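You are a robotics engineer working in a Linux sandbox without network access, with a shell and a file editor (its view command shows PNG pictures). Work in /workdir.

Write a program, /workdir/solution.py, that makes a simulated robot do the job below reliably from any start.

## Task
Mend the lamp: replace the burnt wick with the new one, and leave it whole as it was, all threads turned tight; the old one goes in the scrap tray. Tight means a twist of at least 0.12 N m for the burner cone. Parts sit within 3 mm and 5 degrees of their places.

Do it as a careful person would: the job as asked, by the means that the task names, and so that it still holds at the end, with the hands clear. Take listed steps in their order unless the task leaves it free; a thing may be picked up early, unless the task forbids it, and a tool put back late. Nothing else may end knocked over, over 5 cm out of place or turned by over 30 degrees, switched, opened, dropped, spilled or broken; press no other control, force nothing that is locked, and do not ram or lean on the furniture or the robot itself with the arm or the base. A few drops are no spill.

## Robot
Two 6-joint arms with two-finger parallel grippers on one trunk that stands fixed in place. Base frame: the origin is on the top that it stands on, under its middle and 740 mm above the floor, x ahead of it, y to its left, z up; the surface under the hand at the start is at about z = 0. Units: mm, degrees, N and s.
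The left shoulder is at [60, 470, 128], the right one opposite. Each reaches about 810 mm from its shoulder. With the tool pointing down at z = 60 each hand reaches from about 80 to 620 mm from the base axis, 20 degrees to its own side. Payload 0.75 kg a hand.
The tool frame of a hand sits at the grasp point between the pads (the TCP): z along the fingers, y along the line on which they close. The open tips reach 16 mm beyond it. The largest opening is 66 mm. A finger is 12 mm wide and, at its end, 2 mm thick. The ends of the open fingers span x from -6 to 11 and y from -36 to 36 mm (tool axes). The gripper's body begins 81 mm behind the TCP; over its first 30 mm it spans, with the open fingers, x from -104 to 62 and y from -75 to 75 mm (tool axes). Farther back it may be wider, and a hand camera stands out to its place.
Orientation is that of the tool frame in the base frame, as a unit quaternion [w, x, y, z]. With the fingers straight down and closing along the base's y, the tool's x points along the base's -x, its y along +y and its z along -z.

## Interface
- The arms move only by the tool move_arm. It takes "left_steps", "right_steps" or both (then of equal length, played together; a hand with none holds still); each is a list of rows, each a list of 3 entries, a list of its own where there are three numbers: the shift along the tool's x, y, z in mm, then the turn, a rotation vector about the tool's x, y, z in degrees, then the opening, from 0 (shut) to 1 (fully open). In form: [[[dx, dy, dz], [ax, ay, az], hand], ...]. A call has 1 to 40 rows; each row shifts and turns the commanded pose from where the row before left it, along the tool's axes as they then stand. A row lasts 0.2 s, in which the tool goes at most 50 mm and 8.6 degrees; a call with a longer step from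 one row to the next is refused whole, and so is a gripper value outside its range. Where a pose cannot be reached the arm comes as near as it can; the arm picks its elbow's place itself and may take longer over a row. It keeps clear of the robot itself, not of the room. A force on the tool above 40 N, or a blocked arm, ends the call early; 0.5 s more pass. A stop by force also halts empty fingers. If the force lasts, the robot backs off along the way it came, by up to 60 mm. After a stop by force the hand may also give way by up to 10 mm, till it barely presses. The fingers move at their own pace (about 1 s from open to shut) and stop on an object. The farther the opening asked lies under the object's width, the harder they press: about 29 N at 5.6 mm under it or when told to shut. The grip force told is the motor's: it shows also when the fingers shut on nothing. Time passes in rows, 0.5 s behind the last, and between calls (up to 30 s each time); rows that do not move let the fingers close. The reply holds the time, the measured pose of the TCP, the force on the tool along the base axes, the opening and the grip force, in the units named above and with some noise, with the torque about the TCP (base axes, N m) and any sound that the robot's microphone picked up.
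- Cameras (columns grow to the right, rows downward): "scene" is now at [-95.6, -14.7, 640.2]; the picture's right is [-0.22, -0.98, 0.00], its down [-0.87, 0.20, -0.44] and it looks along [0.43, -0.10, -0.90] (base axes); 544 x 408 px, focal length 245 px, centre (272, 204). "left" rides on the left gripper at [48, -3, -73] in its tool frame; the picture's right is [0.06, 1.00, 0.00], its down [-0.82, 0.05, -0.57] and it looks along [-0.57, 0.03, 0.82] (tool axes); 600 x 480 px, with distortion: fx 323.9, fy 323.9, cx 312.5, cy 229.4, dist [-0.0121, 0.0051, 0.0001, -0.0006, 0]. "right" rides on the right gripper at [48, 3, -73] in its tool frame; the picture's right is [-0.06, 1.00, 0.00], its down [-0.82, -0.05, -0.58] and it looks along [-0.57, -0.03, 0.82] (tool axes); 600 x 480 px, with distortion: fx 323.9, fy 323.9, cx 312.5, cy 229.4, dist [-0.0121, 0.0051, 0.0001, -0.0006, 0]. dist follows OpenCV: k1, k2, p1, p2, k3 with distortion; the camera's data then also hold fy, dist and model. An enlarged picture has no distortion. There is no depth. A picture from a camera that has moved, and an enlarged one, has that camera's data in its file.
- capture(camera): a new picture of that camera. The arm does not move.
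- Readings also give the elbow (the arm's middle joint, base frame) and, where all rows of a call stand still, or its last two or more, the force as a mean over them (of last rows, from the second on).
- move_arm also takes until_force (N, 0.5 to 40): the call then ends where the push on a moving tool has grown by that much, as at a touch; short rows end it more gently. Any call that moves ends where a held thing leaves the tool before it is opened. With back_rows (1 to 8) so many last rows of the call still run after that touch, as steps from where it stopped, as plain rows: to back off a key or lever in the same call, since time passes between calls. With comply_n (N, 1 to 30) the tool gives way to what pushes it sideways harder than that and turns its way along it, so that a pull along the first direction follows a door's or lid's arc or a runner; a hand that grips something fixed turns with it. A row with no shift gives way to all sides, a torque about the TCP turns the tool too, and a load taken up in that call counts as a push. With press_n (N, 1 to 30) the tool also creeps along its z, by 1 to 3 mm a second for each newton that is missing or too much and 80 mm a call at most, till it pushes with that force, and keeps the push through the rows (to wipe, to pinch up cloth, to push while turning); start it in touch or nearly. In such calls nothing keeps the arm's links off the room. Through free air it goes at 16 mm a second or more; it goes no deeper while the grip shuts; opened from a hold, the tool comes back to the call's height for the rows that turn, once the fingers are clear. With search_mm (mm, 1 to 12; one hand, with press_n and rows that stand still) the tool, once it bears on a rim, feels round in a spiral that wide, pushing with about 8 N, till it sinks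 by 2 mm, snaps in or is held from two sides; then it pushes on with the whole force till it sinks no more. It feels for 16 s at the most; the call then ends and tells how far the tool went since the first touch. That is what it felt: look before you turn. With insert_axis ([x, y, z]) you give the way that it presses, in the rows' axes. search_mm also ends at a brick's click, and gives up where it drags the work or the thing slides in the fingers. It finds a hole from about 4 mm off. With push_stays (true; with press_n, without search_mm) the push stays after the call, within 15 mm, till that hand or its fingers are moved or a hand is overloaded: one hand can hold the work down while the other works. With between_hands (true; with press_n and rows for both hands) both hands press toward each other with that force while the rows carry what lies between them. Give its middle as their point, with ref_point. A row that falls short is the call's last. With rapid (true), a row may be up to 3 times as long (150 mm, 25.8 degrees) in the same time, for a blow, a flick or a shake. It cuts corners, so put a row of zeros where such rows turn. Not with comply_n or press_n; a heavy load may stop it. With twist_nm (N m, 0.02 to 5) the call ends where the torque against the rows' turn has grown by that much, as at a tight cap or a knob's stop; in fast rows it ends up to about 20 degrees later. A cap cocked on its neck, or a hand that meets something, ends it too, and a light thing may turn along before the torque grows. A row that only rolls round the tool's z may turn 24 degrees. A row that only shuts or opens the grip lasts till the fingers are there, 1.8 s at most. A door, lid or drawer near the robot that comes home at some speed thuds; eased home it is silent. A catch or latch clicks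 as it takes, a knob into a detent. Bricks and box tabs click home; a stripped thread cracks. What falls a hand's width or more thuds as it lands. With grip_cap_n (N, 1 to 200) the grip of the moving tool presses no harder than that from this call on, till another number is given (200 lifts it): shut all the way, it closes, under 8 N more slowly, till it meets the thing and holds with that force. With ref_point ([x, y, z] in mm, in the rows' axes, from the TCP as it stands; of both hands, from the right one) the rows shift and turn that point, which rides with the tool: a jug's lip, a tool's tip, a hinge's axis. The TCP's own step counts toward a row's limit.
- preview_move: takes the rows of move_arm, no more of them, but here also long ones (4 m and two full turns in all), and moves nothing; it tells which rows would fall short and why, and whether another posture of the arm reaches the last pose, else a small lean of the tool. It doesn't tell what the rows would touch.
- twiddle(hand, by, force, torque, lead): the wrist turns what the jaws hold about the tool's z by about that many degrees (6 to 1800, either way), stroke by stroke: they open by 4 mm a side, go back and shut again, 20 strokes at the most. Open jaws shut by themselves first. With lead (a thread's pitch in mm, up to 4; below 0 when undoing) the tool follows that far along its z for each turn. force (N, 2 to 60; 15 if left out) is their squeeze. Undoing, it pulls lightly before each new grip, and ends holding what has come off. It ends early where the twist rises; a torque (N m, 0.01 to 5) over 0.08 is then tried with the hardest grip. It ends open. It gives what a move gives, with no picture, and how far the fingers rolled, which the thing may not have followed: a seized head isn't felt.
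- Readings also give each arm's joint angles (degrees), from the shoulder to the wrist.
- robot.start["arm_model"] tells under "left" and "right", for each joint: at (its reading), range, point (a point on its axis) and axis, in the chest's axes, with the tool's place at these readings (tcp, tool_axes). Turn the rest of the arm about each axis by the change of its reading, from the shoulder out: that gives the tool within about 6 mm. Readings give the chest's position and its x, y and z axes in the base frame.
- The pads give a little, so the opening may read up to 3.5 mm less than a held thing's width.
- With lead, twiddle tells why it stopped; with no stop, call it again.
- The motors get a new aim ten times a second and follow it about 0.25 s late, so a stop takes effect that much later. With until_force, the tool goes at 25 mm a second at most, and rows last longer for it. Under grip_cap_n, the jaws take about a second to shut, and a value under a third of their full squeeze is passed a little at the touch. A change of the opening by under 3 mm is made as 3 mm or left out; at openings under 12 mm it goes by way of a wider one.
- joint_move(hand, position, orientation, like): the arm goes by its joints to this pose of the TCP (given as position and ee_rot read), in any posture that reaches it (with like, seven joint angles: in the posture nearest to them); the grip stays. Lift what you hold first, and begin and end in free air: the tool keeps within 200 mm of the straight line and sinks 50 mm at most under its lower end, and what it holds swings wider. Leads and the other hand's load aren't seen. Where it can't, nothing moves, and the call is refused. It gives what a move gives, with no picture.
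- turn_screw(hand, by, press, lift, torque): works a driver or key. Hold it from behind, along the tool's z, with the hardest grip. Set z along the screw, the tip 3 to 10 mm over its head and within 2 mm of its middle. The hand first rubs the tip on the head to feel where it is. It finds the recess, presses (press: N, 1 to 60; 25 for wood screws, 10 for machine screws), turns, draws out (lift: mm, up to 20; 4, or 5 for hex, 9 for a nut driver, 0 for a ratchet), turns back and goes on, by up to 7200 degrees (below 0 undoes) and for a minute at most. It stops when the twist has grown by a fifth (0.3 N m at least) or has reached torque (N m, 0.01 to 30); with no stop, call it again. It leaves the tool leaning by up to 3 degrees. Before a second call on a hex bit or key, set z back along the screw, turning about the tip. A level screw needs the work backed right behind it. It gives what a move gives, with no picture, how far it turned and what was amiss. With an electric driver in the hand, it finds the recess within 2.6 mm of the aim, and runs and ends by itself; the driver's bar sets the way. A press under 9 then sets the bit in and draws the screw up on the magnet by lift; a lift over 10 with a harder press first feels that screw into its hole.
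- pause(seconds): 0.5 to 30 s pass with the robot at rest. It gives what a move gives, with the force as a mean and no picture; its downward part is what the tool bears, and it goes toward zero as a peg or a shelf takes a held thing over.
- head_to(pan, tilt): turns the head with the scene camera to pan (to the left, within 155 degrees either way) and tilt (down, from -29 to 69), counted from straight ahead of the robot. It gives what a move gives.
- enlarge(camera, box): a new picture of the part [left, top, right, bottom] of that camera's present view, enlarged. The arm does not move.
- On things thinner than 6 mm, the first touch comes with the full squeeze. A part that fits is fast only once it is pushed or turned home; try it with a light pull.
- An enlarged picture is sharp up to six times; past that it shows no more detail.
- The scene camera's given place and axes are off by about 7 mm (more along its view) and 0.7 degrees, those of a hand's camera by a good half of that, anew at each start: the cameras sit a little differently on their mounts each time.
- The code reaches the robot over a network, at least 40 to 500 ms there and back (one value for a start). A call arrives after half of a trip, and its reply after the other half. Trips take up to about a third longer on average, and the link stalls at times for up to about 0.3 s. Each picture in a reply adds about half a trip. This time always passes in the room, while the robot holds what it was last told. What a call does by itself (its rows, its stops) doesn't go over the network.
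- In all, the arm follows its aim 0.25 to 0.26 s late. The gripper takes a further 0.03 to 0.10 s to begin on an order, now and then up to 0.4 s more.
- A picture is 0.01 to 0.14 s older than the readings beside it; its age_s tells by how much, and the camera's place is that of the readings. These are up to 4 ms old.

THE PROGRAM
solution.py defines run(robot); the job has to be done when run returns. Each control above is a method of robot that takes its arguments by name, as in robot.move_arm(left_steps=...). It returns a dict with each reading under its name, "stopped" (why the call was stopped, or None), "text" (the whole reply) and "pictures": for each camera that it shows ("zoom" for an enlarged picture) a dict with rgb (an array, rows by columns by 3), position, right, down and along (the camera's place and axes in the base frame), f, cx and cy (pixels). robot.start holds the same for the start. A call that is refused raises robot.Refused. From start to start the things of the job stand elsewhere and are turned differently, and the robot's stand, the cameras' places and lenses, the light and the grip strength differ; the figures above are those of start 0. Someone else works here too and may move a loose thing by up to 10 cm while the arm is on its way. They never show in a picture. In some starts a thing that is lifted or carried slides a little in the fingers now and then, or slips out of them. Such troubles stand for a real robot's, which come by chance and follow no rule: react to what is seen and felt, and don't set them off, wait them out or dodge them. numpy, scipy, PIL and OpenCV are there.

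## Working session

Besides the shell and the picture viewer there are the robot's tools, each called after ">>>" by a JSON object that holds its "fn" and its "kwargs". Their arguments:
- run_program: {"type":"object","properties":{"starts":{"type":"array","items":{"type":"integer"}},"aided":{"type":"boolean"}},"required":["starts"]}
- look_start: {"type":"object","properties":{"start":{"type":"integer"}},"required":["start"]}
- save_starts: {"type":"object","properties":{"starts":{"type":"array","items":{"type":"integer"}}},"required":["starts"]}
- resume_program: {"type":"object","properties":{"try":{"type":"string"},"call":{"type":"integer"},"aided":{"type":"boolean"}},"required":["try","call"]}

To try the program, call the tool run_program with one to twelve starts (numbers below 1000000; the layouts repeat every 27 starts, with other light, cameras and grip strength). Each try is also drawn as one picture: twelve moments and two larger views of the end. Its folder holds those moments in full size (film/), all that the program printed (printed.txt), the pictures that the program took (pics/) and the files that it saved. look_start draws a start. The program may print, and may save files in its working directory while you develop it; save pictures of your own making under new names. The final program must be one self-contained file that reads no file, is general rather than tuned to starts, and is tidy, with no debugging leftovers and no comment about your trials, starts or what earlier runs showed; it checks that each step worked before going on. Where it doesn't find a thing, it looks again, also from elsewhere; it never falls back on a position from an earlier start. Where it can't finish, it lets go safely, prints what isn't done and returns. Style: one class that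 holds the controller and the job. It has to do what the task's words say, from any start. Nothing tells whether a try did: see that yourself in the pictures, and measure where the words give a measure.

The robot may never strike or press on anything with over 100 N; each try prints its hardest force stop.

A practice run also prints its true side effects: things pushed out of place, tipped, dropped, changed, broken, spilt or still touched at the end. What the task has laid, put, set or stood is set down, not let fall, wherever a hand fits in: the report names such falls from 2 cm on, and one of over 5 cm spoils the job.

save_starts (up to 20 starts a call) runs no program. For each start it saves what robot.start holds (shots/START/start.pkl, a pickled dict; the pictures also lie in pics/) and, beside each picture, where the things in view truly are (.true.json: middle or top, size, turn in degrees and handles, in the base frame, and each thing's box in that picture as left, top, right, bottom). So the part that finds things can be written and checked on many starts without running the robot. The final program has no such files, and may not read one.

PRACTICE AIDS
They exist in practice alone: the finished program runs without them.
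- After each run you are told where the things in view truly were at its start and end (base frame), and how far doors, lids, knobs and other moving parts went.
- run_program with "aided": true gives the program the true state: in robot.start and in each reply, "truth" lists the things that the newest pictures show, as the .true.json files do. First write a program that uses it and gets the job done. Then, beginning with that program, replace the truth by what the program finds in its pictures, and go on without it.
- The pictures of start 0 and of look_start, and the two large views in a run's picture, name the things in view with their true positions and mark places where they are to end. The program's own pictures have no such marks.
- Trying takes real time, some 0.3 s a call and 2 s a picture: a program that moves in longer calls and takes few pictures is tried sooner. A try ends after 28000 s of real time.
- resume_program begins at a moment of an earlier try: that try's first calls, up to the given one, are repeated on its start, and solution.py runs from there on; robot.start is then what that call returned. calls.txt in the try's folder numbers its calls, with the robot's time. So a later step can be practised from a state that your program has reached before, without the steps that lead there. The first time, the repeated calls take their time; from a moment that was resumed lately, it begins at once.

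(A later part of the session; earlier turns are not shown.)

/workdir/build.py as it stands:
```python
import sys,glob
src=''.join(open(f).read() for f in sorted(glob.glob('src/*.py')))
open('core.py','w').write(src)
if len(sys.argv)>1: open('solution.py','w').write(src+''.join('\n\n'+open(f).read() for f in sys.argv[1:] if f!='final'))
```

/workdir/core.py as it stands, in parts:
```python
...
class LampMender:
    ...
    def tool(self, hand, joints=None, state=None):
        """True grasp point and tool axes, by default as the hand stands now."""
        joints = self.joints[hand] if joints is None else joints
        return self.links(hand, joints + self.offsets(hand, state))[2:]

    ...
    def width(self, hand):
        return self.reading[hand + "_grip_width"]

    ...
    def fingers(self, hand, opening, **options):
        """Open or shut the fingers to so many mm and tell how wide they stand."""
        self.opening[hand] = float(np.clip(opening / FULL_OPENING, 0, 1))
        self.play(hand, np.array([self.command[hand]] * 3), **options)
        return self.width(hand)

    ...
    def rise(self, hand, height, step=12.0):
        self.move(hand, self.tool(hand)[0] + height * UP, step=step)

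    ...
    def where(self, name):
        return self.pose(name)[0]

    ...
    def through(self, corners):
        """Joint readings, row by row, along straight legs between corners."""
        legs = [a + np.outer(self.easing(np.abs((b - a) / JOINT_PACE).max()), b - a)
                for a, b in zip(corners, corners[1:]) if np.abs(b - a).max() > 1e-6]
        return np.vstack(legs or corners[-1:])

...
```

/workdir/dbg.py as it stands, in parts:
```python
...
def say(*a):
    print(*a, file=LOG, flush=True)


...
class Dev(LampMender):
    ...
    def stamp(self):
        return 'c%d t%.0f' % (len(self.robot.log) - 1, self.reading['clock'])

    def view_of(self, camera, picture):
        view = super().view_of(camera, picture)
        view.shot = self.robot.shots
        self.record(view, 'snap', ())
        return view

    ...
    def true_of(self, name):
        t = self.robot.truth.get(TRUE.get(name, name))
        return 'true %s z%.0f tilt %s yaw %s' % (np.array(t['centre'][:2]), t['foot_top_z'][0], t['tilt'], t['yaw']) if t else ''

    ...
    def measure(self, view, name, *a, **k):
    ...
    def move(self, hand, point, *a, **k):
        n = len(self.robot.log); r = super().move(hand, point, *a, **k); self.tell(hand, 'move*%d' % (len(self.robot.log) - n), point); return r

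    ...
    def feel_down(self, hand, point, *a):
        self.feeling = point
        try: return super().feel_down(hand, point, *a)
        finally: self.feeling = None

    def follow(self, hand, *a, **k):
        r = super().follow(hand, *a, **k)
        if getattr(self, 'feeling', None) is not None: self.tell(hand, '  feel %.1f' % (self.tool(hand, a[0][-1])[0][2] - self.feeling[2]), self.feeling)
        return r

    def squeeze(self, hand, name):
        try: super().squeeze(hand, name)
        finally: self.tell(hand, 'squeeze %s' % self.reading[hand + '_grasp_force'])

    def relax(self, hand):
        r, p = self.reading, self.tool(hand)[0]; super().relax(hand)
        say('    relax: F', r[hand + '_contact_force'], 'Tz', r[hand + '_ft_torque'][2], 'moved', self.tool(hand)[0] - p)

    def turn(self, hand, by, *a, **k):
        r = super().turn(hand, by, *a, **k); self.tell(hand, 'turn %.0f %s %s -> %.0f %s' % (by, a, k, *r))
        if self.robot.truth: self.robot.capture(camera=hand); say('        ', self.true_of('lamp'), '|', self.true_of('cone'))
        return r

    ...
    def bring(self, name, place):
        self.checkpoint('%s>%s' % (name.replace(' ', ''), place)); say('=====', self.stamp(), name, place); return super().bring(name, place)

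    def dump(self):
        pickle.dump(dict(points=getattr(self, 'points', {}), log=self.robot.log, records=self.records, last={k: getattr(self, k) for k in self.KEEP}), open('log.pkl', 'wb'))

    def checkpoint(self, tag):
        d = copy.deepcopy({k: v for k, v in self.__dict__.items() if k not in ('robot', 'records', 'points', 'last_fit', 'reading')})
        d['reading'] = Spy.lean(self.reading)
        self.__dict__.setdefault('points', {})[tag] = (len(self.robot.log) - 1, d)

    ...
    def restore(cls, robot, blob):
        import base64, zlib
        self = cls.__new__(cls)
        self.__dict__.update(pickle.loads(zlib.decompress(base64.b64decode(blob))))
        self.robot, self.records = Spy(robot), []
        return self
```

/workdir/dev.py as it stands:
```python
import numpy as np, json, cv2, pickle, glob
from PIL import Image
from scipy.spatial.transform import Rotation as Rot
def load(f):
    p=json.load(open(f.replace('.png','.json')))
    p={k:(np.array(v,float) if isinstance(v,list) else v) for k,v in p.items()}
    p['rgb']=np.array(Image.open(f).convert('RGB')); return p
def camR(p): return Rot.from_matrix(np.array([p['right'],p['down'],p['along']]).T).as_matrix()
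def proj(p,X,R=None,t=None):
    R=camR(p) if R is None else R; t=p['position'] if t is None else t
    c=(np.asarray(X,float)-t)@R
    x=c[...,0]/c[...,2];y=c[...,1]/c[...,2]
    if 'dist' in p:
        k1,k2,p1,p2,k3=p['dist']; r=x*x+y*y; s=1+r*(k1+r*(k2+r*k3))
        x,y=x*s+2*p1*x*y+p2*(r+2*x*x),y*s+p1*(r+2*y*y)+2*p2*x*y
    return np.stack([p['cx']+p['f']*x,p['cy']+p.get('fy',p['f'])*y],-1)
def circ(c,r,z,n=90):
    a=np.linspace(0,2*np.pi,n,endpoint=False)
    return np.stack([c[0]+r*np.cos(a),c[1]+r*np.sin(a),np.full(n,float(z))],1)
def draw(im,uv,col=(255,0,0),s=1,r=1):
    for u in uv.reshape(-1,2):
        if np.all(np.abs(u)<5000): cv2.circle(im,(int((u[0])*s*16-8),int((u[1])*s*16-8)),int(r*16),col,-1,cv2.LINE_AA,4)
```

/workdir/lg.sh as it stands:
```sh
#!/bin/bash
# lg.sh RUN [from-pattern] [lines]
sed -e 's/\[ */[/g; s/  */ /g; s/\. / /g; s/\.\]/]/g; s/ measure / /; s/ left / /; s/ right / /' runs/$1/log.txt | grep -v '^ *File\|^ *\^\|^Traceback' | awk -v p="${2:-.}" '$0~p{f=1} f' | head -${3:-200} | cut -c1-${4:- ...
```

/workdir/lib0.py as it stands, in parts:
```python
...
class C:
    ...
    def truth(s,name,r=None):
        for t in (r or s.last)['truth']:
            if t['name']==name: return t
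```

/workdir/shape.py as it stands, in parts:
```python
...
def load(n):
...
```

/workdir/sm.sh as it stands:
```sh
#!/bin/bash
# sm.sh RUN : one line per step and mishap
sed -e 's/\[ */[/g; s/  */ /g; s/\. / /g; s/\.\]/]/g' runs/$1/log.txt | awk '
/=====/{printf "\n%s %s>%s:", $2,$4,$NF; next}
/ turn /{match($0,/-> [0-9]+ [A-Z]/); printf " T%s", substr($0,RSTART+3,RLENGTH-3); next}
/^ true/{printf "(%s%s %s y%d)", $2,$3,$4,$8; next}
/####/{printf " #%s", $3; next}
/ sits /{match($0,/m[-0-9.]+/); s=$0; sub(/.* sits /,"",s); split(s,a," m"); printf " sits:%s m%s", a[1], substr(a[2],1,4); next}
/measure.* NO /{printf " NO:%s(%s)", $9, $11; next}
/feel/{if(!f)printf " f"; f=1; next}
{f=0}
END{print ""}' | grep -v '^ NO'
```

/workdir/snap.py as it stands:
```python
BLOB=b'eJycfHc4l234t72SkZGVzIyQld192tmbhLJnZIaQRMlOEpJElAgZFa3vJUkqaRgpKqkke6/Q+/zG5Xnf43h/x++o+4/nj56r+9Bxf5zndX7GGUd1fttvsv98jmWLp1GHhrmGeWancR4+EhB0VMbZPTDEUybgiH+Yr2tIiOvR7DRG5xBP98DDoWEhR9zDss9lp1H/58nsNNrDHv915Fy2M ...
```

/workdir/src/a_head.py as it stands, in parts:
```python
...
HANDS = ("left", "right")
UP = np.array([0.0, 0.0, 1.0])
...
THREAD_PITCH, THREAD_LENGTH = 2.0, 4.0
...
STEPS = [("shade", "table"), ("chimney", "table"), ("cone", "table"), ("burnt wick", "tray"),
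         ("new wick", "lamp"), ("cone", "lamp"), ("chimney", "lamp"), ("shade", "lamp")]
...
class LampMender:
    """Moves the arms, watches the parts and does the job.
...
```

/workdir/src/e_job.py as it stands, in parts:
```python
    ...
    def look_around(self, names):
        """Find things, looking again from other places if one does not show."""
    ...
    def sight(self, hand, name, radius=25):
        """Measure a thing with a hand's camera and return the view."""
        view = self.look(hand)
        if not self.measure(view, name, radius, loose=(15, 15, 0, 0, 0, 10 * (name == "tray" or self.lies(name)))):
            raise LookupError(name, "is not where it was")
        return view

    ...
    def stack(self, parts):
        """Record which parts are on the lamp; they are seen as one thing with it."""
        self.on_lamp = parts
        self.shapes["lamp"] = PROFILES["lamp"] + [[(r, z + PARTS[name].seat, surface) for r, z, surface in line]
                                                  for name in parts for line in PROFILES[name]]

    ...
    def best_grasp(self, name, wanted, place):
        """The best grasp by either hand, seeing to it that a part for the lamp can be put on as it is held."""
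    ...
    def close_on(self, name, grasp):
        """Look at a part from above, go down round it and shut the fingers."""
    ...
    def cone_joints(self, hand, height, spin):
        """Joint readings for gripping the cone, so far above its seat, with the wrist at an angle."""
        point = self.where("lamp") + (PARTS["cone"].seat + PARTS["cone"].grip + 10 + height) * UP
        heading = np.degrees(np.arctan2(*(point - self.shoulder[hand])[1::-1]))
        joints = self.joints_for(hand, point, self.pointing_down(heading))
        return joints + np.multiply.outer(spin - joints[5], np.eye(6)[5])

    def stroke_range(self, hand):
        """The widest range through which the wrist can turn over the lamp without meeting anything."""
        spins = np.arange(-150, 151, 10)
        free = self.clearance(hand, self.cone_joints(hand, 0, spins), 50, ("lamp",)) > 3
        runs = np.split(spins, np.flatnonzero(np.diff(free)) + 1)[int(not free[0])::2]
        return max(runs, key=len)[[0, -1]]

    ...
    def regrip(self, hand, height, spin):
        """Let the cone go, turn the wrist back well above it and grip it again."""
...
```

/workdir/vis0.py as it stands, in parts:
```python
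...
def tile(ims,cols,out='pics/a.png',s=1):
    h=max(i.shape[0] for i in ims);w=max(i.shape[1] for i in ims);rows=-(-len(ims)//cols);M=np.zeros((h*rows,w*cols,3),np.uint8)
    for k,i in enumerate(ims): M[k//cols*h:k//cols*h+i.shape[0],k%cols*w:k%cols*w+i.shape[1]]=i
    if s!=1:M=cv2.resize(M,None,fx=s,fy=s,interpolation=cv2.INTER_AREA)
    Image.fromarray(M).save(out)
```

>>> {"fn": "resume_program", "kwargs": {"try": "017_start1", "call": 266, "aided": true}}

```text
start 1: the program ran to its end; ended at 559 s after 111 calls; force stops 0; side effects: lamp cone is still touched; picture: runs/018_start1/film.png
truly, at the start (base frame, mm): blue lamp base middle [57.0, 189.0, 67.0], turned -103.0 degrees; new wick middle [158.0, 69.0, 26.0], turned 9.0 degrees; glass chimney middle [57.0, 189.0, 175.0], turned -103.0 degrees; lamp shade middle [57.0, 189.0, 165.0], turned -103.0 degrees; scrap tray top [231.0, -233.0, 4.0], turned -129.0 degrees; leaflet middle [333.0, 275.0, 133.0], turned -94.0 degrees; scrap tray middle [231.0, -233.0, 11.0], turned -129.0 degrees
truly, at the end (base frame, mm): blue lamp base middle [36.0, 192.0, 67.0], turned -106.0 degrees; new wick middle [36.0, 192.0, 126.0], turned -11.0 degrees; glass chimney middle [154.0, 303.0, 63.0], turned -74.0 degrees; lamp shade middle [255.0, -41.0, 38.0], turned -96.0 degrees; burner cone middle [36.0, 192.0, 128.0], turned 66.0 degrees; burnt wick middle [232.0, -230.0, 12.0], turned -76.0 degrees; scrap tray top [231.0, -233.0, 4.0], turned -129.0 degrees; leaflet middle [333.0, 275.0, 133.0], turned -94.0 degrees; scrap tray middle [231.0, -233.0, 11.0], turned -129.0 degrees
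cmd -46.7 q6 -46.74 z 142.7 F [0.2, -3.9, 7.7] Tz 0.02 w 32.2 cone 89.0 lamp -107.0
fwd cmd -42.7 q6 -42.80 z 142.7 F [-0.6, -3.9, 7.9] Tz 0.03 w 32.2 cone 86.0 lamp -107.0
fwd cmd -38.7 q6 -39.03 z 142.7 F [-0.3, -4.1, 8.7] Tz 0.05 w 32.2 cone 82.0 lamp -107.0
fwd cmd -34.7 q6 -35.03 z 142.7 F [-0.2, -4.6, 8.6] Tz 0.1 w 32.2 cone 78.0 lamp -107.0
fwd cmd -30.7 q6 -31.25 z 142.6 F [-0.7, -4.0, 8.0] Tz 0.14 w 32.2 cone 74.0 lamp -107.0
fwd cmd -28.7 q6 -29.07 z 142.6 F [-1.1, -0.3, 5.9] Tz 0.13 w 32.2 cone 72.0 lamp -107.0
fwd cmd -26.7 q6 -27.05 z 142.6 F [-0.1, 0.9, 6.9] Tz 0.15 w 32.2 cone 70.0 lamp -107.0
fwd cmd -24.7 q6 -25.15 z 142.8 F [-1.2, -3.0, 8.4] Tz 0.16 w 32.2 cone 68.0 lamp -107.0
fwd cmd -22.7 q6 -23.22 z 142.8 F [-1.1, -2.9, 8.2] Tz 0.19 w 32.2 cone 66.0 lamp -107.0
fwd cmd -20.7 q6 -21.45 z 142.7 F [-0.3, -4.6, 9.2] Tz 0.19 w 32.2 cone 65.0 lamp -107.0
fwd cmd -18.7 q6 -19.49 z 142.7 F [-1.1, -3.4, 8.2] Tz 0.19 w 32.2 cone 63.0 lamp -107.0
fwd cmd -16.7 q6 -17.35 z 142.7 F [-1.6, -2.8, 7.8] Tz 0.26 w 32.2 cone 61.0 lamp -107.0
fwd cmd -14.7 q6 -15.54 z 142.7 F [-0.4, -0.1, 5.9] Tz 0.27 w 32.2 cone 59.0 lamp -107.0
fwd cmd -12.7 q6 -13.35 z 142.7 F [-1.3, 0.0, 6.4] Tz 0.2 w 32.2 cone 57.0 lamp -107.0
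back cmd -13.7 q6 -13.35 z 142.7 F [-0.4, -3.9, 7.8] Tz 0.03 w 32.2 cone 57.0 lamp -107.0
back cmd -14.7 q6 -13.74 z 142.6 F [0.0, -8.5, 13.4] Tz -0.11 w 32.2 cone 57.0 lamp -107.0
back cmd -15.7 q6 -14.32 z 142.6 F [0.7, -2.2, 6.9] Tz -0.19 w 32.2 cone 57.0 lamp -107.0
back cmd -16.7 q6 -15.38 z 142.5 F [0.9, -2.9, 8.3] Tz -0.24 w 32.2 cone 58.0 lamp -107.0
back cmd -17.7 q6 -16.45 z 142.4 F [-1.3, -9.3, 12.9] Tz -0.23 w 32.2 cone 58.0 lamp -107.0
back cmd -18.7 q6 -17.01 z 142.4 F [0.4, -3.3, 8.0] Tz -0.26 w 32.2 cone 59.0 lamp -107.0
back cmd -19.7 q6 -18.07 z 142.4 F [0.0, -3.7, 7.3] Tz -0.27 w 32.2 cone 59.0 lamp -107.0
back cmd -20.7 q6 -19.32 z 142.2 F [0.6, -9.2, 12.1] Tz -0.23 w 32.2 cone 60.0 lamp -107.0
back cmd -21.7 q6 -20.33 z 142.2 F [1.1, -2.0, 6.3] Tz -0.24 w 32.2 cone 61.0 lamp -107.0
back cmd -22.7 q6 -21.39 z 142.2 F [0.3, -3.1, 7.0] Tz -0.21 w 32.2 cone 62.0 lamp -107.0
back cmd -23.7 q6 -22.48 z 142.0 F [1.2, 1.7, 2.3] Tz -0.21 w 32.2 cone 63.0 lamp -106.0
back cmd -24.7 q6 -23.22 z 142.0 F [0.1, -3.9, 8.5] Tz -0.19 w 32.2 cone 64.0 lamp -106.0
back cmd -25.7 q6 -24.47 z 142.0 F [1.1, -3.8, 8.0] Tz -0.16 w 32.2 cone 65.0 lamp -106.0
back cmd -26.7 q6 -25.68 z 141.9 F [0.1, -3.6, 8.7] Tz -0.14 w 32.2 cone 66.0 lamp -106.0
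```

```bash
cd /workdir && ./lg.sh 018_start1 . 40 200; ./sm.sh 017_start1
```

```text
 relax: F [-0.7, 0.4, 18.2] Tz -0.03 moved [-0.5 0.1 0.1]
 relax: F [-3.0, -2.3, 4.8] Tz 0.1 moved [-0.3 1 0.2]
 c5 t442 turn 301 (3, 6) {'twist_nm': 0.1} -> 301 True tcp [55.9 191.6 143.4] F [0.0, 3.9, -8.8] Tz -0.08 w 31.9 q [-91 -12 120 -0 72 150]
 true [52 194] z0 tilt 0 yaw -108.0 | true [52 194] z115 tilt 0 yaw 135.0
 relax: F [0.0, 3.9, -8.8] Tz -0.08 moved [0.1 1 0 ]
 c9 t448 move*1 tcp [56.9 192.9 176.2] err [0.2 -0.2 2.9] F [-0.3, -1.9, -7.7] Tz 0.02 w 52.0 q [-91 -14 115 -0 79 149]
 c13 t459 shot 2 rec 1 lamp ok m0.56 q0.57 s3 [40.7 187.7 0.1] d[-17.9 -2.3 0 ] true [37 190] z0 tilt 0 yaw -106.0
 c19 t467 move*5 tcp [40 188.1 145.9] err [-0.8 0.4 1 ] F [-0.7, 7.2, -3.9] Tz -0.03 w 54.0 q [-95 -12 120 1 72 -150]
 relax: F [-0.7, 7.2, -3.9] Tz -0.03 moved [0.5 -0.1 -0 ]
 c21 t470 squeeze 28.2 tcp [40.8 188.1 146 ] F [1.4, -4.3, -1.0] Tz 0.01 w 32.7 q [-95 -12 120 1 72 -150]
 relax: F [-1.3, -6.1, 8.7] Tz 0.04 moved [0 0 0]
 c25 t484 turn 300 (3, 6) {'twist_nm': 0.1} -> 300 True tcp [40.5 188.2 143.3] F [0.1, -3.1, -0.6] Tz -0.01 w 32.1 q [-95 -12 120 1 71 150]
 true [37 190] z0 tilt 0 yaw -106.0 | true [37 190] z113 tilt 0 yaw -167.0
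 relax: F [0.1, -3.1, -0.6] Tz -0.01 moved [-0.1 -0 -0 ]
 c29 t488 move*1 tcp [41.1 188.8 173.5] err [0.2 0.4 0.2] F [0.5, -1.4, -7.1] Tz 0.01 w 52.0 q [-95 -13 116 1 77 150]
 c33 t499 shot 4 rec 3 lamp ok m0.70 q0.70 s0 [40.4 188.1 0.1] d[-0 0.3 -0 ] true [37 190] z0 tilt 0 yaw -106.0
 c37 t506 move*3 tcp [40.7 187.8 143.7] err [0.3 -0.2 0.5] F [0.8, 10.2, -4.2] Tz 0.04 w 54.0 q [-95 -12 120 2 72 -150]
 relax: F [0.8, 10.2, -4.2] Tz 0.04 moved [-0.2 0.3 0.1]
 c39 t508 squeeze 28.0 tcp [40.3 188 143.8] F [0.1, 0.0, 1.1] Tz 0.01 w 32.2 q [-95 -12 120 1 71 -150]
 relax: F [-1.1, -7.6, 10.4] Tz 0.09 moved [-0 0 0.1]
 c42 t514 turn 80 (3, 6) {'twist_nm': 0.1} -> 79 True tcp [40.2 188.1 143 ] F [0.4, -3.5, 0.1] Tz -0.04 w 32.2 q [-95 -12 120 1 71 -71]
 true [37 190] z0 tilt 0 yaw -106.0 | true [37 190] z112 tilt 0 yaw 113.0
c13 shade>table: f
c41 chimney>table: f
c65 cone>table: T39 T([57189] z0 y-103) T261 T([57189] z0 y-103) T300 T([57189] z0 y-103) T211 T([57189] z0 y-103) f
c129 burnt>tray: f f
c188 new>lamp: NO:new(NO) NO:new(NO) f sits:new wick True m0.50
c232 cone>lamp: f T301 T([52193] z0 y-107) T300 T([48191] z0 y-102) T T135 F([48192] z0 y-102) T18 T([48192] z0 y-102) T T16 F([48192] z0 y-102) NO:lamp(m0.13) sits:cone False m0.19 #cone NO:lamp(m0.11) sits:cone False m0.16 NO:cone(m0.26) NO:cone(m0.25) NO:cone(None) NO:cone(m0.14) NO:cone(None)
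% ',>place):
```

```bash
cd /workdir && cat > exp2.py <<'E'
class Dev2(Dev):
    watch = False
    def play(self, hand, commands, **k):
        if not self.watch: return super().play(hand, commands, **k)
        for i in range(0, len(commands), 6):
            r = super().play(hand, commands[i:i + 6], **k)
            self.robot.capture(camera=hand); rd = self.reading
            print(len(commands), i, 'tcp', self.tool(hand)[0], 'q6 %.0f' % self.joints[hand][5], 'F', rd[hand + '_contact_force'], 'Tz', rd[hand + '_ft_torque'][2], 'w', self.width(hand), self.true_of('lamp'), '|', self.true_of('cone'))
        return r
def run(robot):
    m = Dev2.restore(robot, BLOB)
    try:
        hand = m.lamp_hand
        low, high = m.stroke_range(hand)
        cone, turned = m.things.pop("cone"), 0.0
        m.stack(m.on_lamp + ["cone"])
        m.relax(hand)
        by = min(high - m.joints[hand][5], 680 - turned)
        turned, free = m.turn(hand, by, 3, 6, twist_nm=0.1)
        m.watch = True
        m.regrip(hand, max(THREAD_LENGTH - THREAD_PITCH * turned / 360, 0), low)
    except Exception as e:
        say(traceback.format_exc()); print('FAILED', m.stamp(), repr(e))
    finally:
        m.dump()
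E
python3 build.py dbg.py snap.py exp2.py
```

```text
(no output)
```

>>> {"fn": "resume_program", "kwargs": {"try": "017_start1", "call": 266, "aided": true}}

```text
start 1: the program ran to its end; ended at 478 s after 49 calls; force stops 0; side effects: lamp cone is still touched; picture: runs/019_start1/film.png
truly, at the start (base frame, mm): blue lamp base middle [57.0, 189.0, 67.0], turned -103.0 degrees; new wick middle [158.0, 69.0, 26.0], turned 9.0 degrees; glass chimney middle [57.0, 189.0, 175.0], turned -103.0 degrees; lamp shade middle [57.0, 189.0, 165.0], turned -103.0 degrees; scrap tray top [231.0, -233.0, 4.0], turned -129.0 degrees; leaflet middle [333.0, 275.0, 133.0], turned -94.0 degrees; scrap tray middle [231.0, -233.0, 11.0], turned -129.0 degrees
truly, at the end (base frame, mm): blue lamp base middle [47.0, 192.0, 67.0], turned -105.0 degrees; new wick middle [47.0, 192.0, 126.0], turned -10.0 degrees; glass chimney middle [154.0, 303.0, 63.0], turned -74.0 degrees; lamp shade middle [255.0, -41.0, 38.0], turned -96.0 degrees; burner cone middle [47.0, 192.0, 131.0], turned 136.0 degrees; burnt wick middle [232.0, -230.0, 12.0], turned -76.0 degrees; scrap tray top [231.0, -233.0, 4.0], turned -129.0 degrees; leaflet middle [333.0, 275.0, 133.0], turned -94.0 degrees; scrap tray middle [231.0, -233.0, 11.0], turned -129.0 degrees
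03 w 66.0 true [ 46. 192.] z0 tilt 0 yaw -104.0 | true [ 46. 192.] z115 tilt 0 yaw 137.0
41 0 tcp [ 57.  191.3 176.4] q6 110 F [1.0, -6.5, 0.0] Tz -0.01 w 66.0 true [ 46. 192.] z0 tilt 0 yaw -104.0 | true [ 46. 192.] z115 tilt 0 yaw 137.0
41 6 tcp [ 57.8 191.9 175.5] q6 63 F [0.2, -11.5, 4.0] Tz -0.04 w 66.0 true [ 46. 192.] z0 tilt 0 yaw -104.0 | true [ 46. 192.] z115 tilt 0 yaw 137.0
41 12 tcp [ 58.  191.1 175. ] q6 15 F [-0.1, -3.5, -1.3] Tz -0.06 w 66.0 true [ 46. 192.] z0 tilt 0 yaw -104.0 | true [ 46. 192.] z115 tilt 0 yaw 137.0
41 18 tcp [ 58.  191.4 174.9] q6 -31 F [-1.1, -10.4, 3.5] Tz -0.04 w 66.0 true [ 46. 192.] z0 tilt 0 yaw -104.0 | true [ 46. 192.] z115 tilt 0 yaw 137.0
41 24 tcp [ 58.7 191.3 174.7] q6 -79 F [-0.5, -6.5, 1.7] Tz -0.03 w 66.0 true [ 46. 192.] z0 tilt 0 yaw -104.0 | true [ 46. 192.] z115 tilt 0 yaw 137.0
41 30 tcp [ 59.1 190.2 174.5] q6 -126 F [0.4, -8.4, 3.8] Tz 0.0 w 66.0 true [ 46. 192.] z0 tilt 0 yaw -104.0 | true [ 46. 192.] z115 tilt 0 yaw 137.0
41 36 tcp [ 59.2 190.1 174. ] q6 -149 F [-1.4, -9.8, 3.0] Tz -0.01 w 66.0 true [ 46. 192.] z0 tilt 0 yaw -104.0 | true [ 46. 192.] z115 tilt 0 yaw 137.0
3 0 tcp [ 59.7 190.6 173.8] q6 -150 F [0.6, -10.3, 3.4] Tz 0.04 w 54.0 true [ 46. 192.] z0 tilt 0 yaw -104.0 | true [ 46. 192.] z115 tilt 0 yaw 137.0
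9 0 tcp [ 50.  189.5 151.1] q6 -150 F [1.3, -1.2, 6.3] Tz -0.02 w 54.0 true [ 46. 192.] z0 tilt 0 yaw -104.0 | true [ 46. 192.] z115 tilt 0 yaw 137.0
9 6 tcp [ 48.4 189.8 146. ] q6 -150 F [0.7, -0.5, 5.9] Tz -0.03 w 54.0 true [ 46. 192.] z0 tilt 0 yaw -104.0 | true [ 46. 192.] z115 tilt 0 yaw 137.0
2 0 tcp [ 50.9 189.5 143.8] q6 -150 F [0.3, -8.4, 2.8] Tz 0.08 w 54.0 true [ 46. 192.] z0 tilt 0 yaw -104.0 | true [ 46. 192.] z115 tilt 0 yaw 137.0
2 0 tcp [ 49.5 190.  143.6] q6 -150 F [-0.6, -9.9, 0.8] Tz -0.04 w 54.0 true [ 46. 192.] z0 tilt 0 yaw -104.0 | true [ 46. 192.] z115 tilt 0 yaw 137.0
2 0 tcp [ 51.2 190.3 144.3] q6 -150 F [0.1, -2.5, -5.6] Tz -0.03 w 54.0 true [ 46. 192.] z0 tilt 0 yaw -104.0 | true [ 46. 192.] z115 tilt 0 yaw 137.0
2 0 tcp [ 49.4 190.2 145.1] q6 -150 F [0.0, -5.6, -2.4] Tz 0.0 w 54.0 true [ 46. 192.] z0 tilt 0 yaw -104.0 | true [ 46. 192.] z115 tilt 0 yaw 137.0
2 0 tcp [ 50.  190.3 145.5] q6 -150 F [-0.5, -1.0, -1.4] Tz 0.04 w 54.0 true [ 46. 192.] z0 tilt 0 yaw -104.0 | true [ 46. 192.] z115 tilt 0 yaw 137.0
3 0 tcp [ 50.4 190.2 145.5] q6 -150 F [0.0, -5.0, 3.1] Tz -0.01 w 32.2 true [ 47. 192.] z0 tilt 0 yaw -105.0 | true [ 47. 192.] z115 tilt 0 yaw 136.0
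```

```bash
cd /workdir && head -12 runs/019_start1/printed.txt | cut -c1-220; ./lg.sh 019_start1 . 8
```

```text
2 0 tcp [ 56.6 192.3 143.3] q6 149 F [1.1, 4.8, -8.9] Tz -0.06 w 31.9 true [ 52. 195.] z0 tilt 0 yaw -106.0 | true [ 53. 195.] z115 tilt 0 yaw 135.0
3 0 tcp [ 57.5 192.6 143.4] q6 149 F [0.9, -0.3, 1.3] Tz -0.05 w 52.0 true [ 46. 192.] z0 tilt 0 yaw -104.0 | true [ 46. 192.] z115 tilt 0 yaw 137.0
7 0 tcp [ 56.8 192.4 176.2] q6 148 F [-0.1, -1.5, -7.6] Tz -0.02 w 52.0 true [ 46. 192.] z0 tilt 0 yaw -104.0 | true [ 46. 192.] z115 tilt 0 yaw 137.0
7 6 tcp [ 56.8 192.2 176.6] q6 148 F [0.2, -1.2, -6.7] Tz 0.01 w 52.0 true [ 46. 192.] z0 tilt 0 yaw -104.0 | true [ 46. 192.] z115 tilt 0 yaw 137.0
3 0 tcp [ 56.6 192.1 177.3] q6 148 F [-1.6, -3.6, -3.3] Tz 0.03 w 66.0 true [ 46. 192.] z0 tilt 0 yaw -104.0 | true [ 46. 192.] z115 tilt 0 yaw 137.0
41 0 tcp [ 57.  191.3 176.4] q6 110 F [1.0, -6.5, 0.0] Tz -0.01 w 66.0 true [ 46. 192.] z0 tilt 0 yaw -104.0 | true [ 46. 192.] z115 tilt 0 yaw 137.0
41 6 tcp [ 57.8 191.9 175.5] q6 63 F [0.2, -11.5, 4.0] Tz -0.04 w 66.0 true [ 46. 192.] z0 tilt 0 yaw -104.0 | true [ 46. 192.] z115 tilt 0 yaw 137.0
41 12 tcp [ 58.  191.1 175. ] q6 15 F [-0.1, -3.5, -1.3] Tz -0.06 w 66.0 true [ 46. 192.] z0 tilt 0 yaw -104.0 | true [ 46. 192.] z115 tilt 0 yaw 137.0
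41 18 tcp [ 58.  191.4 174.9] q6 -31 F [-1.1, -10.4, 3.5] Tz -0.04 w 66.0 true [ 46. 192.] z0 tilt 0 yaw -104.0 | true [ 46. 192.] z115 tilt 0 yaw 137.0
41 24 tcp [ 58.7 191.3 174.7] q6 -79 F [-0.5, -6.5, 1.7] Tz -0.03 w 66.0 true [ 46. 192.] z0 tilt 0 yaw -104.0 | true [ 46. 192.] z115 tilt 0 yaw 137.0
41 30 tcp [ 59.1 190.2 174.5] q6 -126 F [0.4, -8.4, 3.8] Tz 0.0 w 66.0 true [ 46. 192.] z0 tilt 0 yaw -104.0 | true [ 46. 192.] z115 tilt 0 yaw 137.0
41 36 tcp [ 59.2 190.1 174. ] q6 -149 F [-1.4, -9.8, 3.0] Tz -0.01 w 66.0 true [ 46. 192.] z0 tilt 0 yaw -104.0 | true [ 46. 192.] z115 tilt 0 yaw 137.0
 relax: F [-0.7, 0.4, 18.2] Tz -0.03 moved [-0.2 -0 0.1]
 relax: F [-3.0, -2.3, 4.7] Tz 0.09 moved [-0.2 1.1 0.2]
 c5 t444 turn 301 (3, 6) {'twist_nm': 0.1} -> 300 True tcp [56.6 191.5 143.3] F [1.3, 3.8, -8.7] Tz -0.07 w 31.9 q [-91 -12 120 -0 72 149]
 true [53 194] z0 tilt 0 yaw -107.0 | true [53 194] z115 tilt 0 yaw 135.0
 relax: F [1.3, 3.8, -8.7] Tz -0.07 moved [-0 0.8 0 ]
 c14 t450 move*4 tcp [56.8 192.2 176.6] err [-0.6 -0.4 3.3] F [0.2, -1.2, -6.7] Tz 0.01 w 52.0 q [-91 -14 115 0 79 148]
 c31 t465 shot 14 rec 1 lamp ok m0.64 q0.64 s2 [50 190 0.1] d[-9 -0 0] true [46 192] z0 tilt 0 yaw -104.0
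 c45 t475 move*12 tcp [49.4 190.2 145.1] err [-0.6 0.2 0.2] F [0.0, -5.6, -2.4] Tz 0.0 w 54.0 q [-93 -13 120 1 72 -150]
```

```bash
cd /workdir && cat > exp2.py <<'E'
def run(robot):
    m = Dev.restore(robot, BLOB)
    try:
        hand = m.lamp_hand
        low, high = m.stroke_range(hand)
        cone, turned = m.things.pop("cone"), 0.0
        m.stack(m.on_lamp + ["cone"])
        m.relax(hand)
        print('start', m.tool(hand)[0])
        turned, free = m.turn(hand, 300, 3, 6, twist_nm=0.1)
        def show(tag):
            m.robot.capture(camera=hand); rd = m.reading
            print(tag, 'tcp', m.tool(hand)[0], 'q6 %.0f' % m.joints[hand][5], 'F', rd[hand + '_contact_force'], 'w', m.width(hand), m.true_of('lamp'))
        show('turned')
        m.fingers(hand, 35.5); show('open')
        m.rise(hand, 10, step=3); show('rise')
        m.fingers(hand, 50); m.rise(hand, 22); show('up')
        for w, spins in ((48, (150, 120, 90, 60, 30, 0)), (40, (0,)), (66, (0, 20, 40, 60)), (16, (0,))):
            for spin in spins:
                m.fingers(hand, w)
                m.follow(hand, m.through([m.joints[hand], m.cone_joints(hand, 30, spin)]))
                m.sight(hand, 'lamp', 30)
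                p, R = m.tool(hand, m.cone_joints(hand, 0, spin))
                m.move(hand, p + (8 if w > 30 else 28) * UP, R, step=6, within=1)
                h = m.feel_down(hand, p, R, 14)
                show('w%d h %.1f' % (w, h))
                m.relax(hand); m.move(hand, p + 30 * UP, R)
    except Exception as e:
        say(traceback.format_exc()); print('FAILED', m.stamp(), repr(e))
    finally:
        m.dump()
E
python3 build.py dbg.py snap.py exp2.py
```

```text
(no output)
```

>>> {"fn": "resume_program", "kwargs": {"try": "017_start1", "call": 266, "aided": true}}

```text
start 1: the program ran to its end; ended at 649 s after 198 calls; force stops 0; side effects: none; picture: runs/020_start1/film.png
truly, at the start (base frame, mm): blue lamp base middle [57.0, 189.0, 67.0], turned -103.0 degrees; new wick middle [158.0, 69.0, 26.0], turned 9.0 degrees; glass chimney middle [57.0, 189.0, 175.0], turned -103.0 degrees; lamp shade middle [57.0, 189.0, 165.0], turned -103.0 degrees; scrap tray top [231.0, -233.0, 4.0], turned -129.0 degrees; leaflet middle [333.0, 275.0, 133.0], turned -94.0 degrees; scrap tray middle [231.0, -233.0, 11.0], turned -129.0 degrees
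truly, at the end (base frame, mm): blue lamp base middle [53.0, 197.0, 67.0], turned -107.0 degrees; new wick middle [53.0, 198.0, 126.0], turned -11.0 degrees; lamp shade middle [255.0, -41.0, 38.0], turned -96.0 degrees; burner cone middle [53.0, 197.0, 131.0], turned 135.0 degrees; burnt wick middle [232.0, -230.0, 12.0], turned -76.0 degrees; scrap tray top [231.0, -233.0, 4.0], turned -129.0 degrees; leaflet middle [333.0, 275.0, 133.0], turned -94.0 degrees; scrap tray middle [231.0, -233.0, 11.0], turned -129.0 degrees
start [ 58.5 188.5 146.2]
turned tcp [ 56.5 191.4 143.3] q6 148 F [-0.1, 3.1, -8.4] w 31.9 true [ 53. 194.] z0 tilt 0 yaw -107.0
open tcp [ 57.4 191.8 143. ] q6 148 F [0.8, -0.5, 1.5] w 34.9 true [ 53. 194.] z0 tilt 0 yaw -107.0
rise tcp [ 56.4 191.4 156.4] q6 148 F [0.1, -2.2, -7.4] w 34.9 true [ 53. 194.] z0 tilt 0 yaw -107.0
up tcp [ 55.9 192.1 179.1] q6 148 F [-1.9, -0.1, -7.8] w 49.9 true [ 53. 194.] z0 tilt 0 yaw -107.0
w48 h -3.6 tcp [ 58.2 191.7 139. ] q6 150 F [0.1, 1.6, 23.4] w 47.4 true [ 53. 194.] z0 tilt 0 yaw -107.0
w48 h -3.7 tcp [ 56.1 191.4 138.9] q6 120 F [-5.8, 1.1, 26.7] w 47.5 true [ 53. 194.] z0 tilt 0 yaw -107.0
w48 h -3.6 tcp [ 57.  190.1 139. ] q6 90 F [-1.0, -3.6, 23.1] w 47.9 true [ 53. 194.] z0 tilt 0 yaw -107.0
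w48 h -3.8 tcp [ 58.1 190.7 138.8] q6 60 F [3.2, -3.8, 19.9] w 47.1 true [ 53. 194.] z0 tilt 0 yaw -107.0
w48 h -3.7 tcp [ 57.3 190.3 138.9] q6 30 F [-0.4, -5.3, 25.1] w 47.2 true [ 53. 194.] z0 tilt 0 yaw -107.0
w48 h -3.4 tcp [ 58.6 190.8 139.2] q6 0 F [4.2, -3.2, 18.3] w 46.5 true [ 53. 194.] z0 tilt 0 yaw -107.0
w40 h -8.7 tcp [ 56.9 189.7 133.9] q6 -0 F [0.2, -8.7, 14.9] w 39.1 true [ 53. 194.] z0 tilt 0 yaw -107.0
w66 h -11.9 tcp [ 59.1 194.7 130.7] q6 0 F [1.2, -2.2, 6.6] w 66.0 true [ 53. 197.] z0 tilt 0 yaw -107.0
w66 h -12.2 tcp [ 56.8 195.1 130.4] q6 20 F [1.5, -1.2, 6.6] w 66.0 true [ 53. 197.] z0 tilt 0 yaw -107.0
w66 h -12.2 tcp [ 55.5 194.7 130.4] q6 40 F [-0.2, -8.6, 0.6] w 66.0 true [ 53. 197.] z0 tilt 0 yaw -107.0
w66 h -12.6 tcp [ 58.2 195.2 130. ] q6 60 F [-1.0, 0.4, 4.8] w 66.0 true [ 53. 197.] z0 tilt 0 yaw -107.0
w16 h 20.8 tcp [ 57.9 194.  163.4] q6 -0 F [0.6, -1.3, 24.0] w 16.3 true [ 53. 197.] z0 tilt 0 yaw -107.0
```

```bash
cd /workdir && ls runs/019_start1/pics/*.png | tail -32 | head -8; python3 - <<'E'
import glob,numpy as np,cv2
from PIL import Image
from vis0 import tile
import pickle
L=pickle.load(open('runs/019_start1/log.pkl','rb'))
n=sum(bool(x[2].get('pictures')) for x in L['log'][1:])
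fs=sorted(glob.glob('runs/019_start1/pics/*.png'))[-n:]
ims=[]
for f in fs[:4]:
    a=np.array(Image.open(f).convert('RGB'))[60:340,160:460]
    ims.append(cv2.resize((255*(a/255.)**.6).astype(np.uint8),None,fx=2,fy=2,interpolation=cv2.INTER_CUBIC))
tile(ims,2)
E
```

```text
runs/019_start1/pics/310_left.png
runs/019_start1/pics/312_left.png
runs/019_start1/pics/315_left.png
runs/019_start1/pics/317_left.png
runs/019_start1/pics/319_left.png
runs/019_start1/pics/321_left.png
runs/019_start1/pics/323_left.png
runs/019_start1/pics/325_left.png
```

View /workdir/pics/a.png

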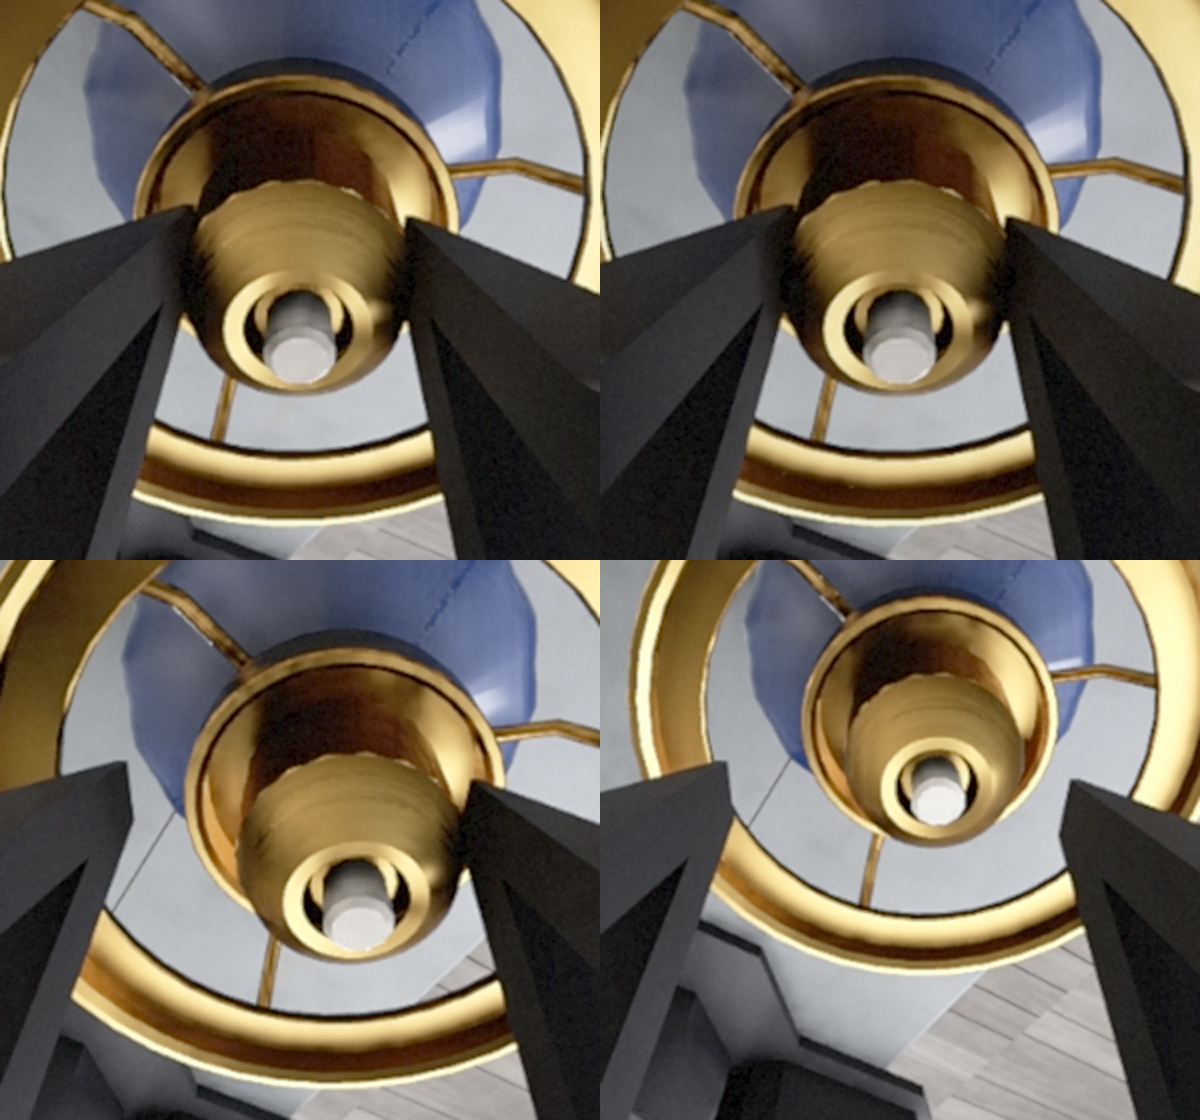

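```bash
cd /workdir && cat > exp3.py <<'E'
def run(robot):
    m = Dev(robot)
    try:
        m.stack(["burnt wick", "cone", "chimney", "shade"])
        for hand in HANDS:
            m.measure(m.view_of(hand, m.robot.start["pictures"][hand]), "fingers", 40)
        m.look_around(["lamp", "leaflet", "tray", "block", "new wick"])
        hand = m.lamp_hand = min(HANDS, key=lambda hand: np.linalg.norm(m.where("lamp") - m.shoulder[hand]))
        for name, place in STEPS[:2]:
            m.bring(name, place)
        grasp = m.best_grasp('cone', hand, 'table')
        low, high = m.stroke_range(hand)
        grasp.axes = m.tool(hand, m.cone_joints(hand, 0, high))[1]
        m.close_on("cone", grasp)
        m.turn(hand, -40, 6, 4); m.turn(hand, -60, 3, 8)
        m.fingers(hand, 35); m.rise(hand, 12, step=3)
        m.regrip(hand, .5, high)
        m.checkpoint('loop')
        def lamp():
            m.robot.capture(camera=hand); t = m.robot.truth['blue lamp base']
            return np.array([*t['centre'][:2], t['foot_top_z'][0], t['yaw']], float)
        a = lamp(); cap = 200; at = 100.0
        for k in range(18):
            sign = (-1, 1)[k % 2]
            w0, z0 = m.width(hand), m.tool(hand)[0][2]
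            f0 = m.reading[hand + '_grasp_force']
            LampMender.turn(m, hand, sign * (high - low), 3, 8)
            at -= sign * (high - low)
            b = lamp(); w1, z1 = m.width(hand), m.tool(hand)[0][2]
            w2 = m.fingers(hand, 46); c = lamp()
            m.rise(hand, 30, step=8); d = lamp()
            say('CYC', cap, sign, 'f %.0f w %.1f %.1f %.1f z %.1f slip %.1f' % (f0, w0, w1, w2, z0 - 142.5 - at / 180 - sign * (high - low) / 180, z1 - z0 + sign * (high - low) / 180), 'stroke', b - a, 'open', c - b, 'rise', d - c)
            m.fingers(hand, 66)
            m.sight(hand, 'lamp', 60)
            m.fingers(hand, 54)
            m.move(hand, *m.tool(hand, m.cone_joints(hand, at / 180, (low, high)[k % 2])), step=6, within=1.2)
            cap = (200, 18, 11)[(k + 1) // 2 % 3]
            m.relax(hand); m.fingers(hand, 0, grip_cap_n=cap)
            a = lamp()
        print('ok')
    except Exception as e:
        say(traceback.format_exc()); print('FAILED', m.stamp(), repr(e))
    finally:
        m.dump()
E
python3 build.py dbg.py exp3.py
```

```text
(no output)
```

>>> {"fn": "run_program", "kwargs": {"starts": [1,2,4,15,24,7], "aided": true}}

```text
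start 1: the program ran to its end; ended at 630 s after 404 calls; force stops 0; side effects: lamp cone is still touched; picture: runs/021_start1/film.png
truly, at the start (base frame, mm): blue lamp base middle [57.0, 189.0, 67.0], turned -103.0 degrees; new wick middle [158.0, 69.0, 26.0], turned 9.0 degrees; glass chimney middle [57.0, 189.0, 175.0], turned -103.0 degrees; lamp shade middle [57.0, 189.0, 165.0], turned -103.0 degrees; scrap tray top [231.0, -233.0, 4.0], turned -129.0 degrees; leaflet middle [333.0, 275.0, 133.0], turned -94.0 degrees; scrap tray middle [231.0, -233.0, 11.0], turned -129.0 degrees
truly, at the end (base frame, mm): blue lamp base middle [55.0, 203.0, 67.0], turned -113.0 degrees; new wick middle [158.0, 69.0, 26.0], turned 9.0 degrees; glass chimney middle [157.0, 300.0, 63.0], turned -75.0 degrees; lamp shade middle [281.0, -40.0, 38.0], turned -94.0 degrees; burner cone middle [55.0, 203.0, 129.0], turned -18.0 degrees; burnt wick middle [55.0, 203.0, 126.0], turned -113.0 degrees; scrap tray top [231.0, -233.0, 4.0], turned -129.0 degrees; leaflet middle [333.0, 275.0, 133.0], turned -94.0 degrees; scrap tray middle [231.0, -233.0, 11.0], turned -129.0 degrees
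The chimney has slipped out of the fingers
ok

start 2: the program ran to its end; ended at 631 s after 401 calls; force stops 0; side effects: lamp cone is still touched; picture: runs/021_start2/film.png
truly, at the start (base frame, mm): blue lamp base middle [104.0, 139.0, 67.0], turned -147.0 degrees; new wick middle [262.0, -55.0, 26.0], turned 27.0 degrees; glass chimney middle [104.0, 139.0, 175.0], turned -147.0 degrees; lamp shade middle [104.0, 139.0, 165.0], turned -147.0 degrees; scrap tray top [40.0, -208.0, 4.0], turned -119.0 degrees; leaflet middle [454.0, 420.0, 133.0], turned -97.0 degrees
truly, at the end (base frame, mm): blue lamp base middle [96.0, 152.0, 67.0], turned -156.0 degrees; new wick middle [262.0, -55.0, 26.0], turned 27.0 degrees; glass chimney middle [234.0, 262.0, 63.0], turned -114.0 degrees; lamp shade middle [272.0, 100.0, 38.0], turned -110.0 degrees; burner cone middle [96.0, 152.0, 129.0], turned -68.0 degrees; burnt wick middle [96.0, 152.0, 126.0], turned -156.0 degrees; scrap tray top [40.0, -208.0, 4.0], turned -119.0 degrees; scrap tray middle [40.0, -208.0, 11.0], turned -119.0 degrees; leaflet middle [454.0, 420.0, 133.0], turned -97.0 degrees
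ok

start 4: the program ran to its end; ended at 726 s after 415 calls; force stops 0; side effects: lamp cone is still touched; picture: runs/021_start4/film.png
truly, at the start (base frame, mm): blue lamp base middle [17.0, 138.0, 67.0], turned -91.0 degrees; new wick middle [138.0, -140.0, 8.0], turned -3.0 degrees; glass chimney middle [17.0, 138.0, 175.0], turned -91.0 degrees; lamp shade middle [17.0, 138.0, 165.0], turned -91.0 degrees; burner cone middle [17.0, 138.0, 128.0], turned -91.0 degrees; scrap tray top [195.0, 175.0, 4.0], turned -176.0 degrees; leaflet middle [445.0, 413.0, 133.0], turned -76.0 degrees; scrap tray middle [195.0, 175.0, 11.0], turned -176.0 degrees
truly, at the end (base frame, mm): blue lamp base middle [14.0, 148.0, 67.0], turned -95.0 degrees; new wick middle [138.0, -140.0, 8.0], turned -3.0 degrees; glass chimney middle [260.0, 339.0, 63.0], turned -12.0 degrees; lamp shade middle [274.0, 16.0, 38.0], turned -91.0 degrees; burner cone middle [13.0, 148.0, 129.0], turned 4.0 degrees; burnt wick middle [13.0, 147.0, 126.0], turned -96.0 degrees; scrap tray top [195.0, 175.0, 4.0], turned -176.0 degrees; scrap tray middle [195.0, 175.0, 11.0], turned -176.0 degrees
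ok

start 15: the program ran to its end; ended at 644 s after 430 calls; force stops 0; side effects: lamp cone is still touched; picture: runs/021_start15/film.png
truly, at the start (base frame, mm): blue lamp base middle [198.0, 17.0, 67.0], turned -128.0 degrees; new wick middle [114.0, 155.0, 26.0], turned -134.0 degrees; glass chimney middle [198.0, 17.0, 175.0], turned -128.0 degrees; lamp shade middle [198.0, 17.0, 165.0], turned -128.0 degrees; burner cone middle [198.0, 17.0, 128.0], turned -128.0 degrees; burnt wick middle [198.0, 17.0, 126.0], turned -128.0 degrees; scrap tray top [64.0, -216.0, 4.0], turned -72.0 degrees; scrap tray middle [64.0, -216.0, 11.0], turned -72.0 degrees
truly, at the end (base frame, mm): blue lamp base middle [182.0, 40.0, 67.0], turned -132.0 degrees; new wick middle [114.0, 155.0, 26.0], turned -134.0 degrees; glass chimney middle [19.0, 269.0, 63.0], turned 68.0 degrees; lamp shade middle [320.0, 146.0, 38.0], turned -73.0 degrees; burner cone middle [182.0, 40.0, 129.0], turned -32.0 degrees; burnt wick middle [182.0, 40.0, 126.0], turned -132.0 degrees; scrap tray top [64.0, -216.0, 4.0], turned -72.0 degrees; scrap tray middle [64.0, -216.0, 11.0], turned -72.0 degrees
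ok

start 24: the program ran to its end; ended at 682 s after 421 calls; force stops 0; side effects: lamp cone is still touched; picture: runs/021_start24/film.png
truly, at the start (base frame, mm): blue lamp base middle [56.0, 138.0, 67.0], turned -108.0 degrees; new wick middle [111.0, -9.0, 26.0], turned -105.0 degrees; glass chimney middle [56.0, 138.0, 175.0], turned -108.0 degrees; lamp shade middle [56.0, 138.0, 165.0], turned -108.0 degrees; burner cone middle [56.0, 138.0, 128.0], turned -108.0 degrees; scrap tray top [220.0, -111.0, 4.0], turned -104.0 degrees; leaflet middle [327.0, 295.0, 133.0], turned -71.0 degrees
truly, at the end (base frame, mm): blue lamp base middle [70.0, 162.0, 67.0], turned -122.0 degrees; new wick middle [111.0, -9.0, 26.0], turned -105.0 degrees; glass chimney middle [133.0, 277.0, 63.0], turned -77.0 degrees; lamp shade middle [196.0, 79.0, 38.0], turned -97.0 degrees; burner cone middle [70.0, 162.0, 129.0], turned -15.0 degrees; burnt wick middle [70.0, 163.0, 126.0], turned -122.0 degrees; scrap tray top [220.0, -111.0, 4.0], turned -104.0 degrees; leaflet middle [327.0, 295.0, 133.0], turned -71.0 degrees; scrap tray middle [220.0, -111.0, 11.0], turned -104.0 degrees
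ok

start 7: the program ran to its end; ended at 680 s after 411 calls; force stops 0; side effects: lamp cone is still touched; picture: runs/021_start7/film.png
truly, at the start (base frame, mm): blue lamp base middle [75.0, 218.0, 67.0], turned -164.0 degrees; new wick middle [106.0, 54.0, 26.0], turned 117.0 degrees; glass chimney middle [75.0, 218.0, 175.0], turned -164.0 degrees; lamp shade middle [75.0, 218.0, 165.0], turned -164.0 degrees; scrap tray top [128.0, -160.0, 4.0], turned 84.0 degrees; leaflet middle [373.0, 464.0, 133.0], turned -102.0 degrees
truly, at the end (base frame, mm): blue lamp base middle [77.0, 240.0, 67.0], turned -174.0 degrees; new wick middle [106.0, 54.0, 26.0], turned 117.0 degrees; glass chimney middle [356.0, 139.0, 63.0], turned -109.0 degrees; lamp shade middle [217.0, 120.0, 38.0], turned -149.0 degrees; burner cone middle [76.0, 240.0, 129.0], turned -68.0 degrees; burnt wick middle [76.0, 240.0, 126.0], turned -174.0 degrees; scrap tray top [128.0, -160.0, 4.0], turned 84.0 degrees; leaflet middle [373.0, 464.0, 133.0], turned -102.0 degrees; scrap tray middle [128.0, -160.0, 11.0], turned 84.0 degrees
ok
```

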